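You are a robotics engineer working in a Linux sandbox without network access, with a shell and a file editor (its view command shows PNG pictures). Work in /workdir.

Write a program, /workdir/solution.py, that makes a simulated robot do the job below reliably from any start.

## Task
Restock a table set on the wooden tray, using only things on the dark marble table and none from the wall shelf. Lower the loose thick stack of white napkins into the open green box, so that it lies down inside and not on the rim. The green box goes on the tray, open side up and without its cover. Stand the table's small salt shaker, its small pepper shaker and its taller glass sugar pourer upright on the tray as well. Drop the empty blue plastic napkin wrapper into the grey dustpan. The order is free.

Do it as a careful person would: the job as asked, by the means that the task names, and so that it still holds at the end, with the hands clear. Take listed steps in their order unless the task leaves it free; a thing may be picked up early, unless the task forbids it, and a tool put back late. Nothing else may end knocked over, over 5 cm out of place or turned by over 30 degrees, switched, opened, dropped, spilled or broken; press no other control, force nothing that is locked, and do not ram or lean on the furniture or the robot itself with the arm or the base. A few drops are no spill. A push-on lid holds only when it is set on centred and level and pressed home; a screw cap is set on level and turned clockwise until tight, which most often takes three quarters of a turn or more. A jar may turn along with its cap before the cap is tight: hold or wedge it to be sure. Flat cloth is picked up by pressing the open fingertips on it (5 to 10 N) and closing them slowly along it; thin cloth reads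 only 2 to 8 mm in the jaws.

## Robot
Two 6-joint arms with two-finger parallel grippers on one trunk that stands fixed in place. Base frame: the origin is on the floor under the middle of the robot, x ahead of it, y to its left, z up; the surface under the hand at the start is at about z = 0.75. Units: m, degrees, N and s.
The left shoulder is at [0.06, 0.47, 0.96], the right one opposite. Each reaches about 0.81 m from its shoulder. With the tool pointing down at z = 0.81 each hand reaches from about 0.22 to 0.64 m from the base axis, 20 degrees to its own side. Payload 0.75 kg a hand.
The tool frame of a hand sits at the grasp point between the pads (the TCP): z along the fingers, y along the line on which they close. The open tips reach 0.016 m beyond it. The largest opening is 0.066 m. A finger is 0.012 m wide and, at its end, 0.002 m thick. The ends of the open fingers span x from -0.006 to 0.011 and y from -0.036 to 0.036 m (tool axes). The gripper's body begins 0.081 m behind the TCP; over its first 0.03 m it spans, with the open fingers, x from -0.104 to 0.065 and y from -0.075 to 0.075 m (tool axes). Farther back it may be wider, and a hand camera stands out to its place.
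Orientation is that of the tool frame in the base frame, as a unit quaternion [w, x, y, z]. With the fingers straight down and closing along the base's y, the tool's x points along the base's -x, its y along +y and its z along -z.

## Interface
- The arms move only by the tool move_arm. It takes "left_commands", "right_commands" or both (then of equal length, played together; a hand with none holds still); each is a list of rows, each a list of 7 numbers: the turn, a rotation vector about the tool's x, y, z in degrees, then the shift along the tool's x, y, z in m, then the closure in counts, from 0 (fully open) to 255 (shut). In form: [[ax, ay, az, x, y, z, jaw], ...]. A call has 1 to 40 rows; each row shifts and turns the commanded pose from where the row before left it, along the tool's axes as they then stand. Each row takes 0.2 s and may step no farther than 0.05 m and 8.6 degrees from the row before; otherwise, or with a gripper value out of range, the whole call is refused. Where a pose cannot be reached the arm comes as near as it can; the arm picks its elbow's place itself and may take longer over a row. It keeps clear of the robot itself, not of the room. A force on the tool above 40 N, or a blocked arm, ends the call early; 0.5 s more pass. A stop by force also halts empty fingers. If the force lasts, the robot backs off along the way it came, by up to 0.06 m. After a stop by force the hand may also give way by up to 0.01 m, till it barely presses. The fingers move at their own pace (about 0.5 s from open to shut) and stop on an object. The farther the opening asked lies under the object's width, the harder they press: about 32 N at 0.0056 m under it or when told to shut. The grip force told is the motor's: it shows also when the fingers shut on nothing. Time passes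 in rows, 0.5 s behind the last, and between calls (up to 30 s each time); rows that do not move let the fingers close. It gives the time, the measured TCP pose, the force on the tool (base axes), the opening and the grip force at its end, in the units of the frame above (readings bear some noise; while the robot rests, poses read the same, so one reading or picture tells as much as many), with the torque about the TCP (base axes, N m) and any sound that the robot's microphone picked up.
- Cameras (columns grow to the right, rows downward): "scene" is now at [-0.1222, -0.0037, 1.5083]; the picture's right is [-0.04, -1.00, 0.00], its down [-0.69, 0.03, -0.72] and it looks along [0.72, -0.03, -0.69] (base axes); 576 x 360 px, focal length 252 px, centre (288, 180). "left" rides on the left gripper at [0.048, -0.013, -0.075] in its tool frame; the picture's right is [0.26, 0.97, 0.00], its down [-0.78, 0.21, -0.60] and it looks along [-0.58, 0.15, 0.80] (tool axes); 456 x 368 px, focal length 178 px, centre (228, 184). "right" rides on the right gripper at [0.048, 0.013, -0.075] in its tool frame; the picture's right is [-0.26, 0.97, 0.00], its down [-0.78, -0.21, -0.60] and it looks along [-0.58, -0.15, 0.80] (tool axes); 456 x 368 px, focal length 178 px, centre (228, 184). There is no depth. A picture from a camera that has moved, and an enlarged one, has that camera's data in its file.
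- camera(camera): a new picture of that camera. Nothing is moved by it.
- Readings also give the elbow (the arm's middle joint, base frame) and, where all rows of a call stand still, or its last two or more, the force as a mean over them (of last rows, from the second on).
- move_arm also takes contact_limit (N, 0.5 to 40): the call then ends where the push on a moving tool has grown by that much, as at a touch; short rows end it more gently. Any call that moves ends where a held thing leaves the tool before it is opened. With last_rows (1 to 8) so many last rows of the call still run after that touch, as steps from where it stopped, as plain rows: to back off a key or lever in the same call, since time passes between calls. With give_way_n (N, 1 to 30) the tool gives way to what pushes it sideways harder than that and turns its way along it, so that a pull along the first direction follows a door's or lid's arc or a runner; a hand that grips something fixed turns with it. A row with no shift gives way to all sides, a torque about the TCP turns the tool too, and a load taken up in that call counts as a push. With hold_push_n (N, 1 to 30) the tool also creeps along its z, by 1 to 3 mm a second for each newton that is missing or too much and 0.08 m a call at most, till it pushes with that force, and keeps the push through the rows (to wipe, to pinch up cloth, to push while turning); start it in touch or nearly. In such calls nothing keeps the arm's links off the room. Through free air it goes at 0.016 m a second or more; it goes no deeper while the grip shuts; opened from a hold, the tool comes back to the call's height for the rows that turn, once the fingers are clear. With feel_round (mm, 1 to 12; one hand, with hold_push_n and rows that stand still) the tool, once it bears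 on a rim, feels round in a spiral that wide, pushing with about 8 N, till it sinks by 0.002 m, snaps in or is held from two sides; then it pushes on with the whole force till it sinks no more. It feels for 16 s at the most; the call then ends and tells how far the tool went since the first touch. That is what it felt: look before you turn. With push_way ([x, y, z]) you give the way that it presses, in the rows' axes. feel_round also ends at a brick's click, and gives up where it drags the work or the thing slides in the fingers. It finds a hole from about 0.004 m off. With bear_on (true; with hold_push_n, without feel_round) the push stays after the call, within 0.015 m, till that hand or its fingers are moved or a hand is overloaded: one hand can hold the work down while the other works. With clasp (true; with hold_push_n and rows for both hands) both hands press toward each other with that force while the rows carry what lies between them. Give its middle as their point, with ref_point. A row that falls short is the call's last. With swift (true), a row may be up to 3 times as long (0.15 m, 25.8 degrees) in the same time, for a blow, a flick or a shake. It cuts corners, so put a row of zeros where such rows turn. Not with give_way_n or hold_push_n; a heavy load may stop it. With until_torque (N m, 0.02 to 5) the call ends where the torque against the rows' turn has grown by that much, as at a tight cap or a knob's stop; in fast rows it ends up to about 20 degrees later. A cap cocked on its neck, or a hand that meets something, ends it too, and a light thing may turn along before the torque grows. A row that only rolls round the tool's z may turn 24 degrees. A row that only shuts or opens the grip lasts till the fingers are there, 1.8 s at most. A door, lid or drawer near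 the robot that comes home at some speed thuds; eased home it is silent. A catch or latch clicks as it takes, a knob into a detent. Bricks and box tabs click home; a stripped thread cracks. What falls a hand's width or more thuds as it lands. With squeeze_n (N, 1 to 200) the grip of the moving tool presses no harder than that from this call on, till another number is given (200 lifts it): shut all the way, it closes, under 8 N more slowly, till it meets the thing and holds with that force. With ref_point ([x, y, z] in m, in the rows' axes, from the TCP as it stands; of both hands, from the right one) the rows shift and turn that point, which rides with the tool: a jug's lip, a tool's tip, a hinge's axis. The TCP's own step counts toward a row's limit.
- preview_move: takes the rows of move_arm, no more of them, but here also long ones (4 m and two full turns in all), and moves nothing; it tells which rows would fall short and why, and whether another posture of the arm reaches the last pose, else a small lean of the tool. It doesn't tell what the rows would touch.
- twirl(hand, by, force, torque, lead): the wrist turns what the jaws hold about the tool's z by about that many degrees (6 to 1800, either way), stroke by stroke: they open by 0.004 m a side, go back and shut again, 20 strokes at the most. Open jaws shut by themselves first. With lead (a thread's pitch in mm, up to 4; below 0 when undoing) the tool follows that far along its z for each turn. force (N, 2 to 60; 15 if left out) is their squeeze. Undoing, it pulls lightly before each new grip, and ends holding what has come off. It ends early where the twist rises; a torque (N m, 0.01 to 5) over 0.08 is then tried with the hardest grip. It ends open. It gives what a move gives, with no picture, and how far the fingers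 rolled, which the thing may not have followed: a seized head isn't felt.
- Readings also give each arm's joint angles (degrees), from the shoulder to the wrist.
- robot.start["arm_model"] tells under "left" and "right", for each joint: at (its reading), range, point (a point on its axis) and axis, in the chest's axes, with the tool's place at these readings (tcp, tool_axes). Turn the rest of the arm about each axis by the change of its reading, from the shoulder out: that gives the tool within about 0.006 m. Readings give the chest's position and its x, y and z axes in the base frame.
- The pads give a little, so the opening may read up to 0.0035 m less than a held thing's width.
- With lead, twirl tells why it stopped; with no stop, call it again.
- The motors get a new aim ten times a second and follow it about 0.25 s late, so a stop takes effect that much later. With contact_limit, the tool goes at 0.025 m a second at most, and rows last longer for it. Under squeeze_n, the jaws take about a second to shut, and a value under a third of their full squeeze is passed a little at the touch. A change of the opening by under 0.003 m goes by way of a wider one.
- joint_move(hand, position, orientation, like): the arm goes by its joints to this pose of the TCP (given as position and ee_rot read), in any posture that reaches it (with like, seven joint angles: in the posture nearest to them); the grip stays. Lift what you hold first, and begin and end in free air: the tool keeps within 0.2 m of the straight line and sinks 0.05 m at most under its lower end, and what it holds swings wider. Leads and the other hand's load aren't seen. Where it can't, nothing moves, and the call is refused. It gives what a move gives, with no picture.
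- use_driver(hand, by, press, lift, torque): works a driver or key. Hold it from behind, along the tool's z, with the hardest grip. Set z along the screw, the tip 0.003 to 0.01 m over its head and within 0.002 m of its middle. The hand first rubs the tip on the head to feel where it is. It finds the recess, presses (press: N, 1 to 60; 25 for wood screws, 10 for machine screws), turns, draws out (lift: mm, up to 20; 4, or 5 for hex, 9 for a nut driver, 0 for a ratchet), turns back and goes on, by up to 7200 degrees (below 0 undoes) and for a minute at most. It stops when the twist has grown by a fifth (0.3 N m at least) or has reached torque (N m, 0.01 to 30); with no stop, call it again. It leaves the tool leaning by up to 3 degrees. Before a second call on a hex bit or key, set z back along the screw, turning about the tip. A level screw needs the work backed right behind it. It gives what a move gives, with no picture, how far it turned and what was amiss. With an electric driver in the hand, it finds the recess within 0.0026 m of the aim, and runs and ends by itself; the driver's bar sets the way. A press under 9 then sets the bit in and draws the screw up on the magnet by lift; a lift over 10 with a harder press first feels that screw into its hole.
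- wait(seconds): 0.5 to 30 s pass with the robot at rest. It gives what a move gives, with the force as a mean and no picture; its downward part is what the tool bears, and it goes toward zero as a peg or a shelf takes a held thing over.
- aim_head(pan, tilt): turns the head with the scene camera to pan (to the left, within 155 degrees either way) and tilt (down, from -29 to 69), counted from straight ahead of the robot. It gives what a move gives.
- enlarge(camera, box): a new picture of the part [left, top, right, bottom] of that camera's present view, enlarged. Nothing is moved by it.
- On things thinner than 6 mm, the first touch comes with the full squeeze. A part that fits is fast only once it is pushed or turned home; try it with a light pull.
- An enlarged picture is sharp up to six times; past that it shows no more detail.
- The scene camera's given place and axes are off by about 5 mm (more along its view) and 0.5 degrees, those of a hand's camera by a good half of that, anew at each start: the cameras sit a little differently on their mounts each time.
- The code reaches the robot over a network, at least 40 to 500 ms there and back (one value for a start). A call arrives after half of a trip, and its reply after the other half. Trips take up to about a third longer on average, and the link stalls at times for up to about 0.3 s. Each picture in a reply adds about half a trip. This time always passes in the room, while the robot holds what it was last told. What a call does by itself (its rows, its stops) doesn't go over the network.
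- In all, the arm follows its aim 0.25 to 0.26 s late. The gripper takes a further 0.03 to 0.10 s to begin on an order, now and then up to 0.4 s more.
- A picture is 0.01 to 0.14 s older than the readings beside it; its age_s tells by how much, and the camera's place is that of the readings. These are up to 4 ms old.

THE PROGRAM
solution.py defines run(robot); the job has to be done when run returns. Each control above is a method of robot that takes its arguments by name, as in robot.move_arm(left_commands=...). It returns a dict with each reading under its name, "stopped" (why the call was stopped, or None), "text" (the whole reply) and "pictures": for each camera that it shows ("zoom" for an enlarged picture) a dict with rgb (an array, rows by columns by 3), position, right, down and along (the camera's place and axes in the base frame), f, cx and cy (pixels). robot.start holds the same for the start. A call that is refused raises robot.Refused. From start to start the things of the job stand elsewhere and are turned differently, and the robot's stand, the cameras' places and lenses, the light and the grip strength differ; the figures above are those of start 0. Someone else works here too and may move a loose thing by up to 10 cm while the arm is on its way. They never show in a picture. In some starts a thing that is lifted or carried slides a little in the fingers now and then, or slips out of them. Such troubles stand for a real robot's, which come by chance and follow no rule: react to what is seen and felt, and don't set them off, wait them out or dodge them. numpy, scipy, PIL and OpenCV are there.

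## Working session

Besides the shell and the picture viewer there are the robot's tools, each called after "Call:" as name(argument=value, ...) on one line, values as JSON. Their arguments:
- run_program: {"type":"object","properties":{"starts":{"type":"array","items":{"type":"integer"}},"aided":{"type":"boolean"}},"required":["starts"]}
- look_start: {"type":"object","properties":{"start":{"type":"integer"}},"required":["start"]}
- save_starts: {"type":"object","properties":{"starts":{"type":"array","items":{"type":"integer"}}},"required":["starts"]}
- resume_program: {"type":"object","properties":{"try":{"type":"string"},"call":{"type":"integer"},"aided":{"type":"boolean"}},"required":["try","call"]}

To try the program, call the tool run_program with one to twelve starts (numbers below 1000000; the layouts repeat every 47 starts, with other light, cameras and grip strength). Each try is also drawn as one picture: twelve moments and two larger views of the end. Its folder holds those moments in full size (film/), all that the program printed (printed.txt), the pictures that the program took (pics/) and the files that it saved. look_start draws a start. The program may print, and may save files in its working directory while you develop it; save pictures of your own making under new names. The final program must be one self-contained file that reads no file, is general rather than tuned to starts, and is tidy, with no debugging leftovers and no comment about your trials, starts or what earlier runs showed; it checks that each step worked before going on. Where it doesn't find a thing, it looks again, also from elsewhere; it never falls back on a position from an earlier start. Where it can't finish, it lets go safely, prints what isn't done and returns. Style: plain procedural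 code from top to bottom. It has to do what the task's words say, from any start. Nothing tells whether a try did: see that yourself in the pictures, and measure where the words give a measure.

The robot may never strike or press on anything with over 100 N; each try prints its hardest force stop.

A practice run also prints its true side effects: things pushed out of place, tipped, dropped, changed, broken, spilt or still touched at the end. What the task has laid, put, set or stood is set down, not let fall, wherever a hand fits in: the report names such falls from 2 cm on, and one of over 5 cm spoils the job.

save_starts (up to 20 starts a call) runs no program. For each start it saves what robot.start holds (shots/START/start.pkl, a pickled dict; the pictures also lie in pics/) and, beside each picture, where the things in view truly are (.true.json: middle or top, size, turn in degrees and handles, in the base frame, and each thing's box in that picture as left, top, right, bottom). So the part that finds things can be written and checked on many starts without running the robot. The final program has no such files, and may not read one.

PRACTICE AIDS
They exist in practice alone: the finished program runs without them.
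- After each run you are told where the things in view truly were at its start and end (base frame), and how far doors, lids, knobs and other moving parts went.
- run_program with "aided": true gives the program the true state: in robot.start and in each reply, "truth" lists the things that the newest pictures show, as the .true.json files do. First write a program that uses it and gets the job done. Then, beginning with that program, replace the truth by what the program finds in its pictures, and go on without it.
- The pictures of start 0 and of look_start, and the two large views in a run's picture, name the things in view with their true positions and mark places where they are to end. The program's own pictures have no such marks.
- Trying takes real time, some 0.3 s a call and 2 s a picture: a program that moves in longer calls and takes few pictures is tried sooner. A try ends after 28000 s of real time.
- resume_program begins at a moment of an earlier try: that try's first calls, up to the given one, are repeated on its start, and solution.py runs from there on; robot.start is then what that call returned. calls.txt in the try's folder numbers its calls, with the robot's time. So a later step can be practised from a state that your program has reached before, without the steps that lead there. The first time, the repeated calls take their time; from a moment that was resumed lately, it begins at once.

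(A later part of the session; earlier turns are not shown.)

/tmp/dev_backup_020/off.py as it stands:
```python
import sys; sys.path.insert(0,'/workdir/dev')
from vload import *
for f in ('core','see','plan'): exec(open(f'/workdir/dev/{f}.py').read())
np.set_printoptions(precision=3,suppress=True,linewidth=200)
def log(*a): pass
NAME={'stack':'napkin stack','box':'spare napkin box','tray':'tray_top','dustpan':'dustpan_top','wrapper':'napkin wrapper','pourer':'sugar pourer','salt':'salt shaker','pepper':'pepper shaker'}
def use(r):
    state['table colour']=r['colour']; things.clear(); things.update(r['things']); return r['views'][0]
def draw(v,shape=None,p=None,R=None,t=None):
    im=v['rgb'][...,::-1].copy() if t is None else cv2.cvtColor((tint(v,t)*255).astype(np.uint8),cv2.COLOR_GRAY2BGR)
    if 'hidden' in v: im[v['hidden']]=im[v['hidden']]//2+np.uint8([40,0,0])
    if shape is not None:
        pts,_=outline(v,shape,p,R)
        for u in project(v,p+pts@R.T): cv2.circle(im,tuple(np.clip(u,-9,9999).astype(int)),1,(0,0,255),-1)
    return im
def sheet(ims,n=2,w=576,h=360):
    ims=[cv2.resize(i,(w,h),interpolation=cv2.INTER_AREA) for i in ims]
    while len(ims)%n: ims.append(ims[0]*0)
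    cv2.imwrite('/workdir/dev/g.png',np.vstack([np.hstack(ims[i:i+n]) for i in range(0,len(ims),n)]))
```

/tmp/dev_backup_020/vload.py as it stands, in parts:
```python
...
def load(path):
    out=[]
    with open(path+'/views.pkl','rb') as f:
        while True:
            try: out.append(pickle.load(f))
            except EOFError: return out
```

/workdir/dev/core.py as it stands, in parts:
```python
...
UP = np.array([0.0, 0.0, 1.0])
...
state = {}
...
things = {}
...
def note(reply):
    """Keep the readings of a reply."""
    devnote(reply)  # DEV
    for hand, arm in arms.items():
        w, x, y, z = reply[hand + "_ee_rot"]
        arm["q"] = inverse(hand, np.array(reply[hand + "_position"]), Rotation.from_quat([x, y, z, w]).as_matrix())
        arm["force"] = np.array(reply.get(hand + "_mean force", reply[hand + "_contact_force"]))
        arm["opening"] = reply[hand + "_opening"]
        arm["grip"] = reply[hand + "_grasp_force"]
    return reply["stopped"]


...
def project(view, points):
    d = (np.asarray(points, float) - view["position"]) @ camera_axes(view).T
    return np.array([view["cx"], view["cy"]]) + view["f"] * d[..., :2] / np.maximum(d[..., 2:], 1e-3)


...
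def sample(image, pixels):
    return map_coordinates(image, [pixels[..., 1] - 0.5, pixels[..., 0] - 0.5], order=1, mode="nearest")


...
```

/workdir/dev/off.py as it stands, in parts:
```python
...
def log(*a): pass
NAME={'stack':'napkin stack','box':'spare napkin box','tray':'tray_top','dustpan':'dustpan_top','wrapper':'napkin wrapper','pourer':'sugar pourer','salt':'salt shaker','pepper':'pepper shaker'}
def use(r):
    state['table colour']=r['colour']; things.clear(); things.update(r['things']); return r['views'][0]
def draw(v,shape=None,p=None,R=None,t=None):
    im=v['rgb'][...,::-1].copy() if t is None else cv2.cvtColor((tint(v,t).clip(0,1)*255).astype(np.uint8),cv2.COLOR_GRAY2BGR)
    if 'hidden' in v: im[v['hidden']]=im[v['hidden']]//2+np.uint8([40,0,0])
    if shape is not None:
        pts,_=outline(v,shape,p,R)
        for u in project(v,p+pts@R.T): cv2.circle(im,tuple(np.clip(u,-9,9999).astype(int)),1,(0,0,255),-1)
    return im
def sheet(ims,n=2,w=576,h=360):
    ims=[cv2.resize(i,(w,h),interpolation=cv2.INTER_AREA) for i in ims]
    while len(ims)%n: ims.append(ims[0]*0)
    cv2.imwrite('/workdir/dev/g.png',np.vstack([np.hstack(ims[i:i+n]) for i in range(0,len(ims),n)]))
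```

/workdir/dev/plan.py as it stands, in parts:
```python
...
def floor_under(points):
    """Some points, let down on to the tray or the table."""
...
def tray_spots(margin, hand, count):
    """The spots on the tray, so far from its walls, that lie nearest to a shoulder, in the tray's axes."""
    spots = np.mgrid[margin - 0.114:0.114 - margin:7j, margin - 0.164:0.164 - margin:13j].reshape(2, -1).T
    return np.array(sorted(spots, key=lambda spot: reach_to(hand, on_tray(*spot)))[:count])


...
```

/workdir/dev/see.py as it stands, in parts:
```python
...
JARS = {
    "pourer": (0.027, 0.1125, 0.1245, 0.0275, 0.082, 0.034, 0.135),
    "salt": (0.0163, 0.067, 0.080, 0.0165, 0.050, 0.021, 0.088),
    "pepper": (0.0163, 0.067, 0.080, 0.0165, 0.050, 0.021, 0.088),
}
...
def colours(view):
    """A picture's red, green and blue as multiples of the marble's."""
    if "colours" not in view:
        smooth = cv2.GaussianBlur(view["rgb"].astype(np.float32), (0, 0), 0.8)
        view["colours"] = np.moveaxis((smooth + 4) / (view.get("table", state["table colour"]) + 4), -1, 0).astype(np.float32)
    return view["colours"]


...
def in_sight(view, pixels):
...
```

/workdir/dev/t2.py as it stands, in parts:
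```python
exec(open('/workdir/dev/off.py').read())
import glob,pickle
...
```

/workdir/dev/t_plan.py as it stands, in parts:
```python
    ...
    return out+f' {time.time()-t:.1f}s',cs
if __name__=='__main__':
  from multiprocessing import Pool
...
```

```bash
cd /workdir; sed -n '/===== pourer 0/,/^FINAL/p' runs/021_start11/log.txt | grep -v locate | cut -c1-170 | head -140
```

```text
===== pourer 0
plan pourer 4.1 [ 50.  109.8  37. ]
[46] t=90.0 r p=[ 0.358  -0.3527  0.9374] err=[ 1.2 -1.  -0.2] rot=0.5 F=[-13.   1.  -0.] open=0.0662 grip=0.0 
   jar scores pourer [0.63, 0.6, 0.44]
[47] found pourer hand [ 0.328 -0.271  0.75 ] 0 s=0.63 vs truth [2. 8.]
[48] t=93.1 r p=[ 0.3388 -0.3015  0.903 ] err=[-0.7  0.7  0.8] rot=0.3 F=[ 3. -1.  5.] open=0.0662 grip=0.0 
   jar scores pourer [0.55, 0.54, 0.43]
[49] found pourer hand [ 0.327 -0.254  0.75 ] 0 s=0.55 vs truth [ 1. 25.]
[50] found tray head [ 0.641 -0.106  0.75 ] 10 s=0.99 vs truth [9. 0.] -0.2
   jar scores pourer [0.56, 0.49, 0.52]
[51] found pourer hand [ 0.335 -0.263  0.75 ] 0 s=0.56 vs truth [ 9. 16.]
===== pourer 1
plan pourer 4.0 [50.  96.9  7. ]
[52] t=98.6 r p=[ 0.3436 -0.3363  0.9358] err=[-0.4  1.3 -1.8] rot=0.4 F=[14.  1. -5.] open=0.0662 grip=0.0 
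   jar scores pourer [0.55, 0.39, 0.45]
[53] found pourer hand [ 0.337 -0.268  0.75 ] 0 s=0.55 vs truth [11. 11.]
[54] t=101.4 r p=[ 0.3417 -0.3012  0.9023] err=[ 0.3 -0.8  0.1] rot=0.3 F=[ 3. -1.  7.] open=0.0662 grip=0.1 
   jar scores pourer [0.57, 0.47, 0.45]
[55] found pourer hand [ 0.336 -0.272  0.75 ] 0 s=0.57 vs truth [10.  7.]
[56] t=103.7 r p=[ 0.3397 -0.2991  0.8972] err=[ 0.4  0.3 -0.6] rot=0.2 F=[ 2. -1.  7.] open=0.0662 grip=0.2 
[57] t=105.3 r p=[ 0.3361 -0.2728  0.8729] err=[ 0.4 -2.3 -0.4] rot=0.1 F=[ 3. -2.  6.] open=0.0662 grip=0.0 
[58] t=107.4 r p=[ 0.3355 -0.272   0.8727] jaws F=[-0. -2.  7.] open=0.052 grip=25.8 
[60] t=113.4 r p=[ 0.7043 -0.2095  0.9419] err=[ 1.8  1.2 -1.7] rot=0.3 F=[4. 1. 2.] open=0.0519 grip=25.7 
[62] found tray head [ 0.641 -0.106  0.75 ] 10 s=1.00 vs truth [ 9. -0.] -0.3
[63] t=116.0 r p=[ 0.7028 -0.2124  0.9243] err=[ 0.5 -1.4 -2.4] rot=0.4 F=[16.  8. -2.] open=0.0519 grip=25.0 
[64] t=116.9 r p=[ 0.7014 -0.2114  0.9208] err=[-0.9 -0.4 -5.9] rot=0.5 F=[19. 12. -4.] open=0.0519 grip=24.6 
[65] t=117.7 r p=[ 0.7003 -0.2105  0.9203] err=[-2.   0.5 -6.4] rot=0.7 F=[ -6.  -4. -12.] open=0.0519 grip=25.4 
[66] t=118.8 r p=[ 0.7015 -0.2125  0.9211] err=[-0.8 -1.5 -5.6] rot=0.7 F=[  1.   2. -12.] open=0.0519 grip=25.2 
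[67] t=119.6 r p=[ 0.7034 -0.2102  0.9269] err=[1.1 0.8 0.2] rot=0.3 F=[ -2.  -1. -12.] open=0.0519 grip=25.0 
[68] t=122.3 r p=[ 0.7048 -0.2087  0.897 ] err=[ 2.4  2.3 18.3] rot=1.6 F=[-0. -0.  3.] open=0.0519 grip=25.4 
[69] t=123.7 r p=[ 0.7035 -0.2112  0.8809] err=[ 1.2 -0.1  2.2] rot=0.6 F=[-8. -5.  2.] open=0.0519 grip=26.0 
[70] t=126.0 r p=[ 0.7031 -0.2108  0.8802] jaws F=[ 1.  1. -0.] open=0.066 grip=0.0 
[71] t=128.0 r p=[ 0.6635 -0.2144  0.9569] err=[-1.7  0.8 -4.8] rot=0.6 F=[22. 12. -3.] open=0.066 grip=0.0 
[73] found tray head [ 0.64  -0.106  0.75 ] 10 s=1.00 vs truth [ 8. -0.] -0.3
   jar scores pourer [0.54, 0.54, 0.52]
[74] found pourer hand [ 0.827 -0.218  0.75 ] 0 s=0.54 vs truth [136.  -9.]
===== pourer 2
plan pourer 33.5 [ 50.  -71.8   7. ]
[76] found tray head [ 0.64  -0.106  0.75 ] 10 s=1.00 vs truth [ 8. -0.] -0.3
   jar scores pourer [0.47, 0.46, 0.46]
[77] found pourer head None 
[78] t=137.5 r p=[ 0.2158 -0.489   1.0574] err=[-4.2  1.  -2.6] rot=2.7 F=[10. -0.  6.] open=0.066 grip=0.0 
   jar scores pourer [0.82, 0.64, 0.54]
[85] found pourer head [ 0.701 -0.21   0.759] 0 s=0.82 vs truth [10. -1.]
[86] found tray head [ 0.64  -0.106  0.75 ] 10 s=0.94 vs truth [ 8. -0.] -0.3
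   jar scores salt [0.87, 0.45, 0.41]
[87] found salt head [ 0.284 -0.116  0.75 ] 0 s=0.87 vs truth [4. 1.]
===== salt 0
plan salt 9.3 [30.  -2.3 43.1]
[88] t=144.8 r p=[ 0.2398 -0.1228  0.9059] err=[ 3.6 -8.2 -2.2] rot=1.1 F=[ -2. -13.  -0.] open=0.066 grip=0.0 
   jar scores salt [0.85, 0.54, 0.42]
[89] found salt hand [ 0.284 -0.116  0.75 ] 0 s=0.85 vs truth [4. 1.]
[90] t=147.7 r p=[ 0.2623 -0.116   0.8573] err=[-1.8 -0.8 -3.2] rot=0.5 F=[ -4. -10.   4.] open=0.066 grip=0.1 
[91] t=148.5 r p=[ 0.2654 -0.1141  0.8581] err=[ 1.3  1.1 -2.4] rot=0.2 F=[-2. -3. -8.] open=0.066 grip=0.0 
   jar scores salt [0.76, 0.52, 0.55]
[92] found salt hand [ 0.285 -0.116  0.75 ] 0 s=0.76 vs truth [5. 1.]
[93] t=150.8 r p=[ 0.2694 -0.1118  0.8575] err=[0.8 3.6 3.1] rot=0.6 F=[-2. -4.  5.] open=0.066 grip=0.1 
[94] t=151.6 r p=[ 0.2693 -0.1131  0.8562] err=[0.7 2.2 1.8] rot=0.6 F=[-1.  3.  6.] open=0.066 grip=0.0 
[95] t=152.5 r p=[ 0.2682 -0.1173  0.8534] err=[-0.4 -2.  -1. ] rot=0.5 F=[2. 2. 5.] open=0.066 grip=0.1 
[96] t=153.3 r p=[ 0.2679 -0.1165  0.8532] err=[-0.7 -1.2 -1.2] rot=0.3 F=[-2. -6.  1.] open=0.066 grip=0.1 
[97] t=155.0 r p=[ 0.2874 -0.1147  0.8221] err=[-0.2  1.4  0.6] rot=0.1 F=[ -6. -11.   5.] open=0.066 grip=0.0 
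[98] t=157.2 r p=[ 0.2884 -0.1134  0.8221] jaws F=[-4. -9.  4.] open=0.0349 grip=25.7 
[100] t=162.5 r p=[ 0.5609 -0.004   0.8909] err=[-0.  -1.4 -2.2] rot=0.6 F=[4. 3. 6.] open=0.0349 grip=24.9 
[102] found tray head [ 0.64  -0.106  0.75 ] 10 s=1.00 vs truth [8. 0.] -0.3
[103] t=165.1 r p=[ 0.5594 -0.0019  0.8728] err=[-0.7  0.6 -3.3] rot=0.2 F=[ 4.  2. -0.] open=0.0349 grip=25.4 
[104] t=166.1 r p=[ 0.5604 -0.003   0.8751] err=[ 0.3 -0.5 -1. ] rot=0.3 F=[-1. -0. -3.] open=0.0349 grip=25.7 
[105] t=168.7 r p=[ 0.5612 -0.0023  0.8306] err=[1.1 0.3 2.5] rot=0.3 F=[-5. -5.  7.] open=0.0349 grip=25.6 
[106] t=171.2 r p=[ 0.5611 -0.0018  0.8305] jaws F=[ 2.  2. -0.] open=0.0525 grip=0.1 
[107] t=173.3 r p=[ 0.5424 -0.0198  0.8987] err=[ -2.   -1.7 -18.7] rot=1.2 F=[23. 22. -2.] open=0.0525 grip=0.2 
[109] found tray head [ 0.639 -0.106  0.75 ] 10 s=1.00 vs truth [7. 0.] -0.3
   jar scores salt [0.76, 0.53, 0.47]
[110] found salt hand [ 0.558 -0.006  0.759] 0 s=0.76 vs truth [5. 0.]
[112] found tray head [ 0.639 -0.106  0.75 ] 10 s=1.00 vs truth [7. 0.] -0.3
   jar scores pepper [0.81, 0.53, 0.48]
[113] found pepper head [ 0.371 -0.168  0.75 ] 0 s=0.81 vs truth [4. 1.]
===== pepper 0
plan pepper 1.9 [ 20.  104.2  12.8]
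[114] t=183.5 r p=[ 0.3803 -0.1995  0.9216] err=[ 1.7 -1.   6.6] rot=1.1 F=[13.  9. -4.] open=0.0657 grip=0.0 
   jar scores pepper [0.7, 0.49, 0.47]
[115] found pepper hand [ 0.374 -0.172  0.75 ] 0 s=0.70 vs truth [ 7. -3.]
[116] t=186.6 r p=[ 0.3761 -0.1813  0.8696] err=[-0.9  2.9  6.3] rot=0.8 F=[3. 1. 6.] open=0.0657 grip=0.1 
[117] t=187.5 r p=[ 0.3774 -0.185   0.8632] err=[ 0.3 -0.8 -0.1] rot=0.2 F=[-1.  0.  5.] open=0.0657 grip=0.2 
   jar scores pepper [0.75, 0.53, 0.51]
[118] found pepper hand [ 0.373 -0.167  0.75 ] 0 s=0.75 vs truth [6. 2.]
[119] t=189.8 r p=[ 0.3748 -0.1783  0.8567] err=[-0.7 -1.  -0. ] rot=0.4 F=[-12.  -9.   3.] open=0.0657 grip=0.1 
[120] t=191.5 r p=[ 0.3708 -0.1633  0.8206] err=[-1.5  1.4 -0.4] rot=0.3 F=[ 1. -1.  6.] open=0.0657 grip=0.0 
[121] t=193.7 r p=[ 0.3713 -0.1623  0.8195] jaws F=[-1. -1.  5.] open=0.0353 grip=26.3 
[123] t=199.3 r p=[ 0.5954 -0.1919  0.891 ] err=[ 1.  -1.6  0.5] rot=0.3 F=[-21. -13.  -3.] open=0.0353 grip=25.8 
[125] found tray head [ 0.64  -0.106  0.75 ] 10 s=0.99 vs truth [ 8. -0.] -0.3
[126] t=201.3 r p=[ 0.5955 -0.1901  0.8713] err=[ 0.2  0.4 -2.2] rot=0.2 F=[4. 2. 5.] open=0.0353 grip=25.5 
[127] t=202.3 r p=[ 0.5954 -0.1901  0.8729] err=[ 0.2  0.4 -0.6] rot=0.4 F=[-10.  -6.  -1.] open=0.0353 grip=25.5 
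[128] t=205.1 r p=[ 0.5949 -0.1906  0.8285] err=[-0.4 -0.1  3. ] rot=0.3 F=[-3. -2.  8.] open=0.0353 grip=25.9 
[129] t=207.6 r p=[ 0.596  -0.1908  0.8284] jaws F=[6. 4. 0.] open=0.0529 grip=0.1 
[130] t=209.7 r p=[ 0.5785 -0.1928  0.9039] err=[ -1.8   1.3 -13.1] rot=1.6 F=[ 2. -0. -9.] open=0.0529 grip=0.0 
[132] found tray head [ 0.64  -0.106  0.75 ] 10 s=1.00 vs truth [ 8. -0.] -0.3
   jar scores pepper [0.67, 0.48, 0.41]
[133] found pepper hand [ 0.591 -0.191  0.759] 0 s=0.67 vs truth [6. 1.]
[134] found box head [0.358 0.02  0.75 ] -36 s=1.00 vs truth [6. 2.] -0.3
overhang None
>> check stack-box [ 68. 212. -13.] top 0.784 box [0.352, 0.018, 0.78] 54.0 0 open 0.0659 [ 0. -0.  0.]
===== stack 0
[137] found stack head [0.425 0.233 0.75 ] 7 s=0.98 vs truth [5. 3.]
[138] t=217.0 r p=[ 0.2146 -0.4908  1.0611] err=[-5.4 -0.8  1.1] rot=2.2 F=[10. -0.  6.] open=0.064 grip=0.0 
plan stack 2.8 [-90.  276.6 233.7]
[139] t=220.7 l p=[0.4232 0.2939 0.8353] err=[ 1.3  0.  -3.1] rot=1.0 F=[-9.  2.  6.] open=0.0597 grip=0.1 
[141] found stack head [0.425 0.232 0.75 ] 7 s=0.97 vs truth [5. 2.]
[142] t=223.7 l p=[0.4211 0.2931 0.8039] err=[-0.7 -0.7  0.5] rot=0.6 F=[2. 0. 4.] open=0.0597 grip=0.0 
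[144] found stack head [0.425 0.232 0.75 ] 7 s=0.98 vs truth [5. 2.]
[145] t=226.8 l p=[0.4249 0.294  0.7887] err=[3.1 0.2 0.3] rot=0.8 F=[-9.  1.  6.] open=0.0597 grip=0.1 
[146] t=228.2 l p=[0.4241 0.277  0.7876] err=[ 0.3  1.1 -0.8] rot=0.3 F=[-9.  3.  7.] open=0.0597 grip=0.0 
[147] t=230.1 l p=[0.4226 0.2814 0.7789] err=[-0.4 -1.2  0.4] rot=0.4 F=[-5. -1.  6.] open=0.0356 grip=0.1 
[148] t=232.4 l p=[0.4236 0.2817 0.7799] jaws F=[-4.  1.  8.] open=0.0205 grip=24.2 
>> gripped stack-box [ 68. 206. -10.] top 0.793 box [0.352, 0.018, 0.78] 54.0 0 open 0.0205 [-4.  1.  8.]
[150] t=234.7 l p=[0.372  0.2809 0.7815] err=[-1.6 -0.8 -2.5] rot=0.6 F=[  9.   1. -10.] open=0.0205 grip=24.0 
[151] t=239.1 l p=[0.421  0.1014 0.9107] err=[-2.1  0.7 -0.5] rot=0.9 F=[-12.  10.  -1.] open=0.0201 grip=23.6 
[153] found box head [0.358 0.02  0.75 ] -36 s=1.00 vs truth [6. 2.] -0.4
[155] found box head [0.358 0.02  0.75 ] -36 s=1.00 vs truth [6. 2.] -0.2
>> air 0.92 open 0.0201 turn [ 0.3 -5.  -0.3] shift [7.6 0.4 1.5] c err [-2.1 -0.4  1.5]
[156] t=243.5 l p=[0.3886 0.0533 0.9049] err=[ 1.7  0.2 -0.7] rot=0.1 F=[-12.  14.  -0.] open=0.0201 grip=23.7 
[158] found box head [0.357 0.02  0.75 ] -36 s=0.98 vs truth [5. 2.] -0.5
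>> air 0.91 open 0.0201 turn [-0.2  0.6 -0.1] shift [ 0.3 -0.5  0.9] c err [-2.9 -0.   2.3]
[159] t=246.1 l p=[0.3878 0.0555 0.8956] err=[ 0.1  1.5 -3.1] rot=0.5 F=[ 2. -3.  5.] open=0.0201 grip=23.5 
[160] t=246.9 l p=[0.3873 0.0539 0.8986] err=[-0.4 -0.1 -0.1] rot=0.4 F=[-11.  10.  -2.] open=0.0201 grip=23.7 
>> over stack-box [ 5.  5. 77.] top 0.896 box [0.352, 0.018, 0.78] 54.0 0 open 0.0201 [-11.  10.  -2.]
[162] t=250.2 l p=[0.3871 0.0531 0.8536] err=[ 0.7  0.7 -0.1] rot=0.1 F=[ 3. -2.  4.] open=0.0201 grip=23.6 
>> 0.006 0.023 stack-box [ 5.  5. 31.] top 0.85 box [0.352, 0.018, 0.78] 54.0 0 open 0.0201 [ 3. -2.  4.]
[164] t=251.7 l p=[0.3847 0.0441 0.8518] err=[ 3.  -1.8  1. ] rot=0.5 F=[-13.  14.   1.] open=0.0201 grip=23.6 
>> -0.002 0.02 stack-box [ 2. -3. 30.] top 0.849 box [0.352, 0.017, 0.78] 54.0 0 open 0.0201 [-13.  14.   1.]
[166] t=253.6 l p=[0.3791 0.0471 0.832 ] err=[-2.6  1.1 -0.7] rot=0.2 F=[ 2. -2.  5.] open=0.0201 grip=23.7 
>> -0.002 0.002 stack-box [-4.  0. 11.] top 0.829 box [0.352, 0.017, 0.78] 54.0 0 open 0.0201 [ 2. -2.  5.]
[168] t=256.0 l p=[0.3771 0.0432 0.8334] err=[ 0.2 -0.9 -0. ] rot=0.3 F=[-6.  7.  2.] open=0.0358 grip=0.1 
>> opened stack-box [ -1.   3. -11.] top 0.786 box [0.35, 0.015, 0.78] 54.0 0 open 0.0358 [-6.  7.  2.]
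[170] t=259.0 l p=[0.3954 0.0718 0.9111] err=[-0.5  1.9 -6.4] rot=1.1 F=[-1. -1. -8.] open=0.0358 grip=0.0 
[172] found box head [0.357 0.017 0.75 ] -36 s=1.00 vs truth [7. 2.] 0.0
overhang -0.006883295211731526
>> check stack-box [ -1.   3. -11.] top 0.786 box [0.35, 0.015, 0.78] 54.0 0 open 0.0358 [-1. -1. -8.]
[175] found tray head [ 0.64  -0.106  0.75 ] 10 s=0.92 vs truth [8. 0.] -0.1
[177] found box head [0.356 0.016 0.75 ] -36 s=1.00 vs truth [6. 1.] -0.0
===== box 0
plan box 14.3 right -1 [30.  54.   9.9] [-0.042  0.092]
```

```bash
cd /workdir; cat dev/vload.py; cat > /tmp/v1.py <<'E'
exec(open('/workdir/dev/off.py').read())
ims=[]
for run,ns in (('021_start10',(47,49,111,119)),('021_start11',(47,49,74,92)),('021_start15',(49,56,68,84))):
    for r in load('runs/'+run):
        if r['n'] in ns and r['tag'].startswith('spot'):
            v=use(r); im=draw(v); name=r['tag'][5:]
            t=r['truth'][NAME[name]]; c=np.array(t['centre'])
            cv2.circle(im,tuple(project(v,c).astype(int)),3,(0,0,255),1)
            cv2.putText(im,f"{run[4:]} {r['n']} {name}",(2,14),0,.5,(0,255,255),1); ims.append(im)
sheet(ims,4,456,368)
E
python3 /tmp/v1.py
```

```text
import pickle,sys
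def load(path):
    out=[]
    with open(path+'/views.pkl','rb') as f:
        while True:
            try: out.append(pickle.load(f))
            except EOFError: return out
```

View /workdir/dev/g.png

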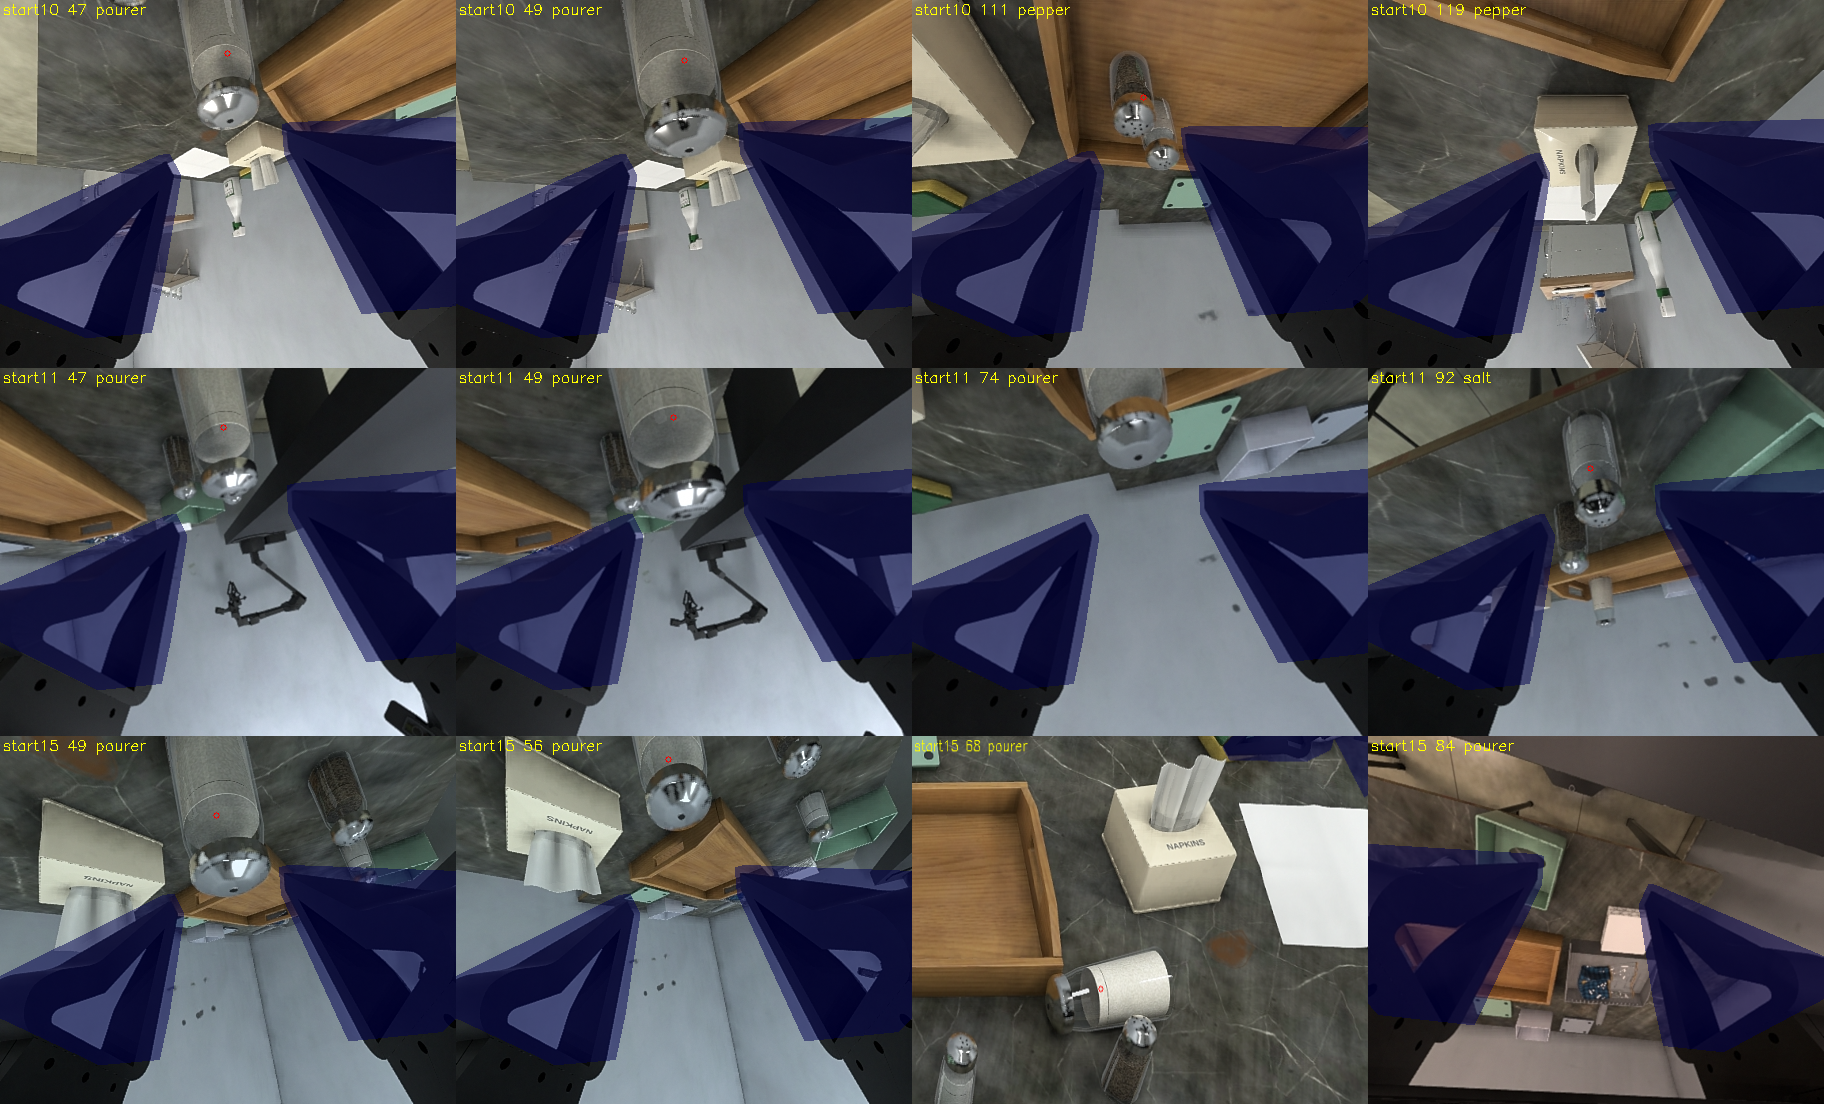

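```bash
cd /workdir
cat > dev/t_jarset.py <<'E'
exec(open('/workdir/dev/off.py').read())
import glob
S=[]
for d in sorted(glob.glob('runs/019*/views.pkl')+glob.glob('runs/02[01]*/views.pkl')):
    for r in load(d[:-10]):
        names=[r['tag'][5:]] if r['tag'][5:] in JARS else list(JARS) if r['tag'] in('survey','end') else []
        for name in names:
            t=r['truth'].get(NAME[name])
            if t is None: continue
            v=r['views'][0]
            if r['tag']=='end': v=dict(v)
            S.append(dict(run=d.split('/')[1],n=r['n'],tag=r['tag'],name=name,view=v,colour=r['colour'],things=r['things'],c=np.array(t['centre']),tilt=t.get('tilt'),kind='hand' if 'table' in v else 'head',t=t))
pickle.dump(S,open('/tmp/jarset.pkl','wb'))
print(len(S),sum(s['kind']=='hand' for s in S)); print([ (s['run'],s['n'],s['t']) for s in S if s['tilt']][:2])
E
python3 dev/t_jarset.py; nproc; free -g | head -2
```

```text
379 205
[('021_start10', 236, {'name': 'sugar pourer', 'centre': [0.624, -0.252, 0.79], 'size': [0.068, 0.068, 0.135], 'yaw': -55.0, 'tilt': 93, 'foot_top_z': [0.746, 0.833]}), ('021_start10', 239, {'name': 'salt shaker', 'centre': [0.7, -0.158, 0.778], 'size': [0.042, 0.042, 0.088], 'yaw': -19.0, 'tilt': 93, 'foot_top_z': [0.746, 0.81]})]
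2
               total        used        free      shared  buff/cache   available
Mem:               3           0           1           0           1           3
```

```bash
cd /workdir; cat > dev/t_jar2.py <<'E'
exec(open('/workdir/dev/off.py').read())
import time
S=pickle.load(open('/tmp/jarset.pkl','rb'))
def unit(v): return v/np.linalg.norm(v,axis=-1,keepdims=True)
def edges(view,blur,floor):
    key=('edges',blur,floor)
    if key not in view:
        light=np.log(colours(view))
        g=np.array([cv2.Sobel(c,-1,1,0)+1j*cv2.Sobel(c,-1,0,1) for c in light])/8
        z=(g**2).mean(0); parts=cv2.GaussianBlur(np.dstack([z.real,z.imag,(np.abs(g)**2).mean(0)]).astype(np.float32),(0,0),blur)
        view[key]=(parts[...,0]+1j*parts[...,1])/(parts[...,2]+floor**2)
    return view[key]
far=np.linspace(-80,80,9); near=180+np.linspace(-70,70,7)
def feats(name):
    if name=='pourer':
        return {'top far':('r',.027,.1245,far),'top near':('r',.027,.1245,near),'low near':('r',.027,.1125,near),'low far':('r',.027,.1125,far),'crown far':('r',.014,.133,far),'crown near':('r',.014,.133,near),
         'capside':('s',[.027,.027],[.114,.123]),'fill':('s',[.0275,.0275],[.01,.078]),'glass':('s',[.0335,.0295],[.006,.095]),
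         'level near':('r',.0275,.082,near),'level far':('r',.0275,.082,far),'base near':('r',.0275,.006,near),'foot':('r',.0335,.002,near),'shoulder':('r',.0295,.095,near)}
    return {'top far':('r',.0163,.080,far),'top near':('r',.0163,.080,near),'low near':('r',.0163,.067,near),'low far':('r',.0163,.067,far),'crown far':('r',.010,.086,far),'crown near':('r',.01,.086,near),
         'capside':('s',[.0163,.0163],[.069,.078]),'fill':('s',[.0165,.0165],[.008,.047]),'glass':('s',[.021,.0175],[.006,.055]),
         'level near':('r',.0165,.05,near),'level far':('r',.0165,.05,far),'base near':('r',.0165,.006,near),'foot':('r',.021,.002,near),'shoulder':('r',.0175,.055,near)}
def resp(view,name,feet,axis,f,blur,floor):
    to=view['position']-feet; h=to@axis; rad=to-np.outer(h,axis); d=np.linalg.norm(rad,axis=1)[:,None]; e1=rad/d; e2=np.cross(axis,e1); h=h[:,None]
    if f[0]=='r':
        r=np.full(len(f[3]),f[1]); z=np.full(len(f[3]),f[2]); phi=np.radians(180+f[3])+0*d
    else:
        r=np.tile(np.linspace(*f[1],6),2); z=np.tile(np.linspace(*f[2],6),2); phi=np.arccos(np.minimum(r/d,1))*np.repeat([1,-1],6)
    c,s=np.cos(phi)[...,None],np.sin(phi)[...,None]
    P=feet[:,None]+z[:,None]*axis+r[:,None]*(c*e1[:,None]+s*e2[:,None])
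    T=(c*e2[:,None]-s*e1[:,None]) if f[0]=='r' else axis+(f[1][1]-f[1][0])/(f[2][1]-f[2][0])*(c*e1[:,None]+s*e2[:,None])
    px=project(view,P); t=(project(view,P+1e-3*T)-px)@[1,1j]; t=t/np.abs(t)
    seen=in_sight(view,px)
    cap,low,high=JARS[name][:3]
    k=(high-z)/(h-z); x=r*c[...,0]*(1-k)+k*d; y=r*s[...,0]*(1-k)
    seen&=~((np.hypot(x,y)<cap-.001)&(z<low-.001)&(h>high))
    E=edges(view,blur,floor); u=np.clip(px,0,np.array(E.shape[::-1])-1).astype(int)
    return -(E[u[...,1],u[...,0]]*np.conj(t)**2).real*seen,seen
if __name__=='__main__':
  rows={}
  for s in S:
    if s['tilt']: continue
    v=s['view']; state['table colour']=s['colour']; name=s['name']; foot=s['c']-UP*JARS[name][6]/2
    g=np.mgrid[-.014:.0141:.001,-.014:.0141:.001].reshape(2,-1).T; feet=foot+np.c_[g,0*g[:,0]]
    F=feats(name); R={k:resp(v,name,feet,UP,f,1.0,.02) for k,f in F.items()}
    tot=sum(R[k][0].sum(1) for k in F); b=tot.argmax()
    for k in F:
        if R[k][1][b].sum()>2: rows.setdefault(k,{}).setdefault((name,s['kind']),[]).append(R[k][0][b].sum()/R[k][1][b].sum())
    for k in [k for k in v if k in('colours',) or isinstance(k,tuple)]: v.pop(k)
  keys=sorted(rows['top far']); print(' '*11,*[f'{a[:6]+" "+b:>12}' for a,b in keys])
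  for k in rows: print(f'{k:11}',*[f'{np.mean(rows[k].get(q,[0])):7.2f}±{np.std(rows[k].get(q,[0])):.2f}' for q in keys])
E
time python3 dev/t_jar2.py
```

```text
             pepper hand  pepper head  pourer hand  pourer head    salt hand    salt head
top far        0.67±0.11    0.69±0.18    0.75±0.17    0.82±0.10    0.72±0.14    0.74±0.18
top near       0.71±0.13    0.61±0.10    0.57±0.20    0.63±0.12    0.62±0.16    0.63±0.10
low near       0.57±0.19    0.50±0.12    0.66±0.15    0.67±0.23    0.73±0.21    0.72±0.18
low far        0.38±0.18    0.19±0.18    0.35±0.22    0.44±0.13    0.25±0.18    0.23±0.14
crown far      0.44±0.17    0.46±0.16    0.59±0.12    0.55±0.12    0.68±0.14    0.61±0.17
crown near    -0.09±0.16   -0.04±0.19    0.30±0.18    0.33±0.16   -0.08±0.13   -0.01±0.16
capside        0.71±0.13    0.61±0.16    0.65±0.15    0.70±0.14    0.60±0.13    0.68±0.18
fill           0.82±0.11    0.89±0.09    0.62±0.13    0.67±0.09    0.72±0.08    0.72±0.10
glass          0.84±0.14    0.89±0.07    0.90±0.08    0.83±0.13    0.89±0.11    0.83±0.12
level near     0.65±0.20    0.38±0.09    0.60±0.13    0.63±0.14    0.51±0.11    0.55±0.12
level far      0.12±0.15    0.22±0.13    0.18±0.33    0.13±0.15   -0.04±0.27   -0.04±0.17
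base near      0.55±0.25    0.38±0.21    0.40±0.20    0.45±0.13    0.56±0.18    0.69±0.14
foot           0.79±0.24    0.61±0.17    0.78±0.19    0.62±0.19    0.77±0.14    0.60±0.10
shoulder       0.64±0.22    0.40±0.12    0.35±0.18    0.30±0.10    0.56±0.10    0.53±0.12
real	0m23.918s
user	0m19.963s
sys	0m3.257s
```

```bash
cd /workdir; cat > dev/jar_new.py <<'E'
def unit(v):
    return v / np.linalg.norm(v, axis=-1, keepdims=True)


def edge_field(view, blur):
    """Each pixel's edge as a complex number: twice the angle of its normal, and from 0 to 1 how clear it is."""
    if ("edges", blur) not in view:
        slopes = np.array([cv2.Sobel(c, -1, 1, 0) + 1j * cv2.Sobel(c, -1, 0, 1) for c in np.log(colours(view))]) / 8
        square = (slopes**2).mean(0)
        parts = cv2.GaussianBlur(np.dstack([square.real, square.imag, (np.abs(slopes) ** 2).mean(0)]), (0, 0), blur)
        view["edges", blur] = (parts[..., 0] + 1j * parts[..., 1]) / (parts[..., 2] + FLOOR**2)
    return view["edges", blur]

FLOOR=0.02
# Radius and height of: the crown, the top and foot of the cap's band, the shoulder and foot of the glass, and the top and foot of the filling.
JAR_RINGS = {
    "pourer": np.array([[14, 133], [27, 124.5], [27, 112.5], [29.5, 95], [33.5, 2], [27.5, 82], [27.5, 6]]) / 1000,
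    "salt": np.array([[10, 86], [16.3, 80], [16.3, 67], [17.5, 55], [21, 2], [16.5, 50], [16.5, 6]]) / 1000,
}
JAR_RINGS["pepper"] = JAR_RINGS["salt"]


def jar_score2(view, name, feet, axis, blur, parts=False):
    """How well a jar with its foot at each of some places, and with that axis, explains a picture: about 0.7 if it is there."""
    rings = JAR_RINGS[name]
    height = ((view["position"] - feet) @ axis)[:, None]
    toward = view["position"] - feet - height * axis
    distance = np.linalg.norm(toward, axis=1, keepdims=True)
    frames = np.stack([toward / distance, np.cross(axis, toward / distance), np.broadcast_to(axis, feet.shape)], 1)
    near = np.radians(np.linspace(-70, 70, 6))
    arcs = [(rings[k], a) for k in range(1, 7) for a in near] + [(rings[k], np.pi + 1.15 * a) for k in (0, 1, 1) for a in near + 0.1 * (k - 0.5)]
    walls = [(rings[k] + share * (rings[k + 1] - rings[k]), side) for k, count in ((1, 3), (3, 6), (5, 6))
             for share in (np.arange(count) + 0.5) / count for side in (1, -1)]
    radius, z = np.array([ring for ring, _ in arcs + walls]).T
    angle = np.array([a for _, a in arcs + walls]) * np.where(np.arange(len(z)) < len(arcs), 1, np.arccos(np.minimum(radius / distance, 1)))
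    cos, sin = np.cos(angle), np.sin(angle)
    points = feet[:, None] + np.stack([radius * cos, radius * sin, z + 0 * cos], -1) @ frames
    along = np.stack([-sin, cos, 0 * cos], -1)
    along[:, len(arcs):] = UP
    pixels = project(view, points)
    way = (project(view, points + 0.001 * along @ frames) - pixels) @ [1, 1j]
    seen = in_sight(view, pixels)
    share = (rings[1, 1] - z) / (height - z)
    behind_cap = (np.hypot(radius * cos * (1 - share) + share * distance, radius * sin * (1 - share)) < rings[1, 0] - 0.001) & (share > 0) & (share < 1) & (z < rings[3, 1] + 0.001)
    seen &= ~behind_cap
    u, v = np.moveaxis(np.where(seen[..., None], pixels, 0).astype(int), -1, 0)
    fit = -(edge_field(view, blur)[v, u] * np.conj(way) / way).real
    turn, level = np.meshgrid(np.radians([-40, 0, 40]), np.array([0.25, 0.5, 0.75]) * rings[5, 1])
    pixels = project(view, feet[:, None] + np.c_[rings[5, 0] * np.cos(turn.ravel()), rings[5, 0] * np.sin(turn.ravel()), level.ravel()] @ frames)
    bseen = in_sight(view, pixels)
    if "light" not in view:
        view["light"] = np.log(colours(view).mean(0))
    body = sample(view["light"], pixels)
    if parts:
        return fit, seen, body, bseen
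    return (fit * seen).sum(1) / np.maximum(seen.sum(1), MINSEEN * len(z))
MINSEEN=0.7
E
cat > dev/t_jar3.py <<'E'
exec(open('/workdir/dev/off.py').read()); exec(open('/workdir/dev/jar_new.py').read())
import time
S=pickle.load(open('/tmp/jarset.pkl','rb'))
def grid(low, high, step):
    xy = np.mgrid[low[0]:high[0]:step, low[1]:high[1]:step].reshape(2, -1).T
    return floor_under(np.c_[xy, np.zeros(len(xy))])
out=[]; t0=time.time()
for s in S:
    if s['tilt']: continue
    v=s['view']; state['table colour']=s['colour']; name=s['name']; foot=s['c']-UP*JARS[name][6]/2
    things.clear(); things.update(s['things'])
    places=grid(foot-.14,foot+.14,.004); sc=jar_score2(v,name,places,UP,2.0); C=[]
    others=[s['things'][o]['p'] for o in JARS if o!=name and o in s['things']]
    for o in others: sc[np.linalg.norm((places-o)[:,:2],axis=1)<.025]=0
    for _ in range(4):
        p=places[sc.argmax()]; co=sc.max(); sc[np.linalg.norm(places-p,axis=1)<.02]=0
        fine=grid(p-.005,p+.005,.0007); c=jar_score2(v,name,fine,UP,1.0); b=fine[c.argmax()]
        fit,seen,body,bs=jar_score2(v,name,b[None],UP,1.0,True)
        C.append((c.max(),np.linalg.norm((b-foot)[:2]),co,seen.mean(),np.median(body[bs]) if bs.any() else np.nan,b))
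    T=[c for c in C if c[1]<.017]; F=[c for c in C if c[1]>=.017]
    out.append(dict(run=s['run'],n=s['n'],tag=s['tag'],name=name,kind=s['kind'],T=max(T,key=lambda c:c[0]) if T else None,F=max(F,key=lambda c:c[0]),foot=foot))
    for k in [k for k in v if k in('colours','light') or isinstance(k,tuple)]: v.pop(k)
print('s/view',(time.time()-t0)/len(out)); pickle.dump(out,open('/tmp/jarout.pkl','wb'))
for name in JARS:
  for kind in('head','hand'):
    O=[o for o in out if o['name']==name and o['kind']==kind]; T=np.array([o['T'][:5] for o in O if o['T']]); F=np.array([o['F'][0] for o in O])
    print(name,kind,len(O),'missed',len(O)-len(T),'true',np.percentile(T[:,0],[0,5,50,100]).round(2),'false',np.percentile(F,[50,95,100]).round(2),'body',np.nanpercentile(T[:,4],[0,50,100]).round(2))
for o in out:
    if not o['T'] or o['T'][0]<.5 or o['F'][0]>.42: print(o['run'],o['n'],o['tag'],o['name'],o['kind'],o['T'] and np.round(o['T'][:4],2),np.round(o['F'][:4],2))
E
time python3 dev/t_jar3.py | head -70
```

```text
s/view 0.18805570125579835
pourer head 57 missed 0 true [0.5  0.59 0.68 0.75] false [0.41 0.46 0.52] body [0.17 0.5  0.66]
pourer hand 76 missed 4 true [0.34 0.47 0.69 0.8 ] false [0.35 0.42 0.67] body [-0.12  0.43  0.74]
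salt head 50 missed 0 true [0.38 0.49 0.72 0.78] false [0.38 0.45 0.5 ] body [0.15 0.39 0.6 ]
salt hand 51 missed 1 true [0.57 0.62 0.72 0.79] false [0.41 0.48 0.72] body [0.06 0.32 0.58]
pepper head 56 missed 0 true [0.42 0.58 0.66 0.72] false [0.37 0.45 0.52] body [-0.69 -0.4   1.02]
pepper hand 60 missed 9 true [0.61 0.65 0.74 0.8 ] false [0.38 0.49 0.53] body [-0.53  0.06  0.34]
019_start5 10 survey pourer head [0.7  0.01 0.68 1.  ] [0.43 0.03 0.41 1.  ]
019_start5 10 survey pepper head [0.7  0.01 0.6  0.95] [0.52 0.02 0.39 0.83]
019_start5 45 spot pourer pourer head [0.73 0.01 0.71 1.  ] [0.44 0.03 0.43 1.  ]
019_start5 51 spot pourer pourer hand None [0.19 0.12 0.2  0.63]
019_start5 54 spot pourer pourer hand None [0.2  0.12 0.2  0.63]
019_start5 75 spot pourer pourer hand [0.67 0.01 0.67 0.94] [0.42 0.02 0.43 0.86]
019_start5 80 spot salt salt hand [0.78 0.01 0.75 1.  ] [0.45 0.02 0.35 1.  ]
019_start5 83 spot salt salt hand [0.75 0.01 0.74 1.  ] [0.47 0.02 0.4  1.  ]
019_start5 97 spot salt salt hand [0.67 0.01 0.64 1.  ] [0.44 0.09 0.42 0.68]
019_start5 102 spot pepper pepper hand [0.76 0.01 0.71 1.  ] [0.53 0.02 0.36 1.  ]
019_start5 105 spot pepper pepper hand [0.75 0.01 0.72 1.  ] [0.46 0.02 0.36 1.  ]
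019_start5 120 spot pepper pepper hand [0.8  0.01 0.75 1.  ] [0.51 0.03 0.5  1.  ]
019_start7 87 spot pourer pourer hand [0.34 0.01 0.31 0.33] [0.24 0.12 0.22 0.93]
019_start7 89 spot pourer pourer hand None [0.22 0.13 0.21 0.93]
019_start7 90 spot pourer pourer head [0.74 0.   0.73 1.  ] [0.42 0.03 0.42 1.  ]
019_start7 129 spot salt salt hand [0.66 0.   0.61 1.  ] [0.43 0.09 0.4  0.68]
019_start7 149 spot pepper pepper hand [0.73 0.   0.66 1.  ] [0.44 0.03 0.41 1.  ]
020_start0 48 spot pourer pourer hand [0.69 0.01 0.7  0.99] [0.47 0.03 0.43 0.87]
020_start0 72 spot salt salt hand [0.72 0.01 0.66 1.  ] [0.42 0.02 0.27 1.  ]
020_start0 92 spot pepper pepper hand [0.72 0.01 0.72 1.  ] [0.44 0.02 0.31 1.  ]
020_start0 112 spot pepper pepper hand None [0.36 0.13 0.39 1.  ]
020_start0 115 spot pepper pepper hand None [0.36 0.13 0.4  1.  ]
020_start0 116 spot pepper pepper head [0.61 0.01 0.56 1.  ] [0.42 0.02 0.3  1.  ]
020_start1 10 survey pepper head [0.63 0.01 0.6  1.  ] [0.43 0.02 0.33 1.  ]
020_start1 71 spot salt salt hand [0.77 0.01 0.73 1.  ] [0.45 0.02 0.4  1.  ]
020_start1 87 spot salt salt hand [0.7  0.01 0.67 1.  ] [0.49 0.08 0.44 0.7 ]
020_start1 109 spot pepper pepper hand [0.74 0.01 0.66 1.  ] [0.45 0.12 0.43 0.69]
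020_start1 181 end salt head [0.38 0.01 0.29 1.  ] [0.36 0.09 0.31 1.  ]
020_start2 46 spot pourer pourer head [0.69 0.   0.68 1.  ] [0.44 0.02 0.39 1.  ]
020_start2 94 spot pepper pepper hand [0.73 0.   0.7  1.  ] [0.44 0.1  0.41 0.65]
020_start2 110 spot pepper pepper hand [0.75 0.   0.72 1.  ] [0.49 0.04 0.48 1.  ]
020_start3 47 spot pourer pourer head [0.75 0.   0.72 0.68] [0.42 0.02 0.4  0.57]
020_start4 10 survey pourer head [0.68 0.01 0.64 1.  ] [0.45 0.03 0.43 1.  ]
020_start4 53 spot pourer pourer head [0.68 0.01 0.66 1.  ] [0.46 0.03 0.43 1.  ]
020_start4 57 spot pourer pourer hand [0.34 0.01 0.3  0.3 ] [0.33 0.17 0.36 0.68]
020_start4 58 spot pourer pourer head [0.69 0.01 0.69 0.9 ] [0.47 0.03 0.41 1.  ]
020_start4 60 spot pourer pourer hand [0.34 0.01 0.29 0.3 ] [0.34 0.12 0.34 0.62]
020_start4 61 spot pourer pourer head [0.69 0.01 0.69 0.92] [0.44 0.03 0.42 1.  ]
020_start4 85 spot salt salt hand [0.69 0.01 0.65 1.  ] [0.42 0.13 0.34 0.57]
020_start4 104 spot salt salt hand [0.72 0.01 0.69 1.  ] [0.45 0.08 0.42 0.82]
020_start4 124 spot pepper pepper hand [0.75 0.01 0.67 1.  ] [0.49 0.05 0.48 0.92]
020_start4 195 end pourer head [0.61 0.   0.57 1.  ] [0.43 0.04 0.35 1.  ]
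020_start4 195 end pepper head [0.72 0.01 0.62 1.  ] [0.43 0.02 0.31 1.  ]
020_start6 78 spot salt salt hand [0.78 0.01 0.72 1.  ] [0.42 0.02 0.27 1.  ]
020_start6 92 spot salt salt hand [0.79 0.01 0.73 1.  ] [0.51 0.02 0.36 1.  ]
020_start6 96 spot salt salt hand [0.75 0.01 0.72 1.  ] [0.47 0.02 0.28 1.  ]
020_start8 47 spot pourer pourer head [0.7  0.01 0.68 1.  ] [0.44 0.03 0.42 1.  ]
020_start8 88 spot salt salt hand [0.73 0.   0.68 1.  ] [0.47 0.06 0.46 0.86]
020_start8 96 spot pepper pepper hand [0.8  0.01 0.76 1.  ] [0.43 0.06 0.37 0.71]
020_start8 111 spot pepper pepper hand [0.74 0.01 0.7  1.  ] [0.45 0.08 0.42 0.7 ]
020_start8 186 end salt head [0.5  0.01 0.41 1.  ] [0.43 0.06 0.36 1.  ]
020_start8 186 end pepper head [0.61 0.   0.53 1.  ] [0.43 0.08 0.34 1.  ]
020_start9 10 survey pourer head [0.71 0.01 0.68 1.  ] [0.43 0.03 0.41 1.  ]
020_start9 47 spot pourer pourer head [0.72 0.   0.71 1.  ] [0.45 0.03 0.44 1.  ]
020_start9 68 spot salt salt head [0.74 0.01 0.67 1.  ] [0.44 0.02 0.3  1.  ]
020_start9 70 spot salt salt hand [0.7 0.  0.7 1. ] [0.45 0.02 0.36 1.  ]
020_start9 73 spot salt salt hand [0.74 0.   0.68 1.  ] [0.42 0.02 0.34 1.  ]
020_start9 92 spot pepper pepper hand [0.73 0.   0.71 1.  ] [0.43 0.09 0.46 0.99]
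020_start9 107 spot pepper pepper hand [0.77 0.01 0.69 1.  ] [0.43 0.08 0.37 0.73]
020_start9 190 end salt head [0.49 0.01 0.41 1.  ] [0.43 0.07 0.34 1.  ]
020_start9 190 end pepper head [0.66 0.   0.57 1.  ] [0.42 0.03 0.34 1.  ]
021_start10 93 spot pepper pepper hand [0.7  0.01 0.63 1.  ] [0.45 0.07 0.39 1.  ]
021_start10 95 spot pepper pepper hand [0.67 0.01 0.61 1.  ] [0.5  0.07 0.49 0.76]Exception ignored on flushing sys.stdout:
BrokenPipeError: [Errno 32] Broken pipe

real	1m6.786s
user	0m59.789s
sys	0m6.296s
```

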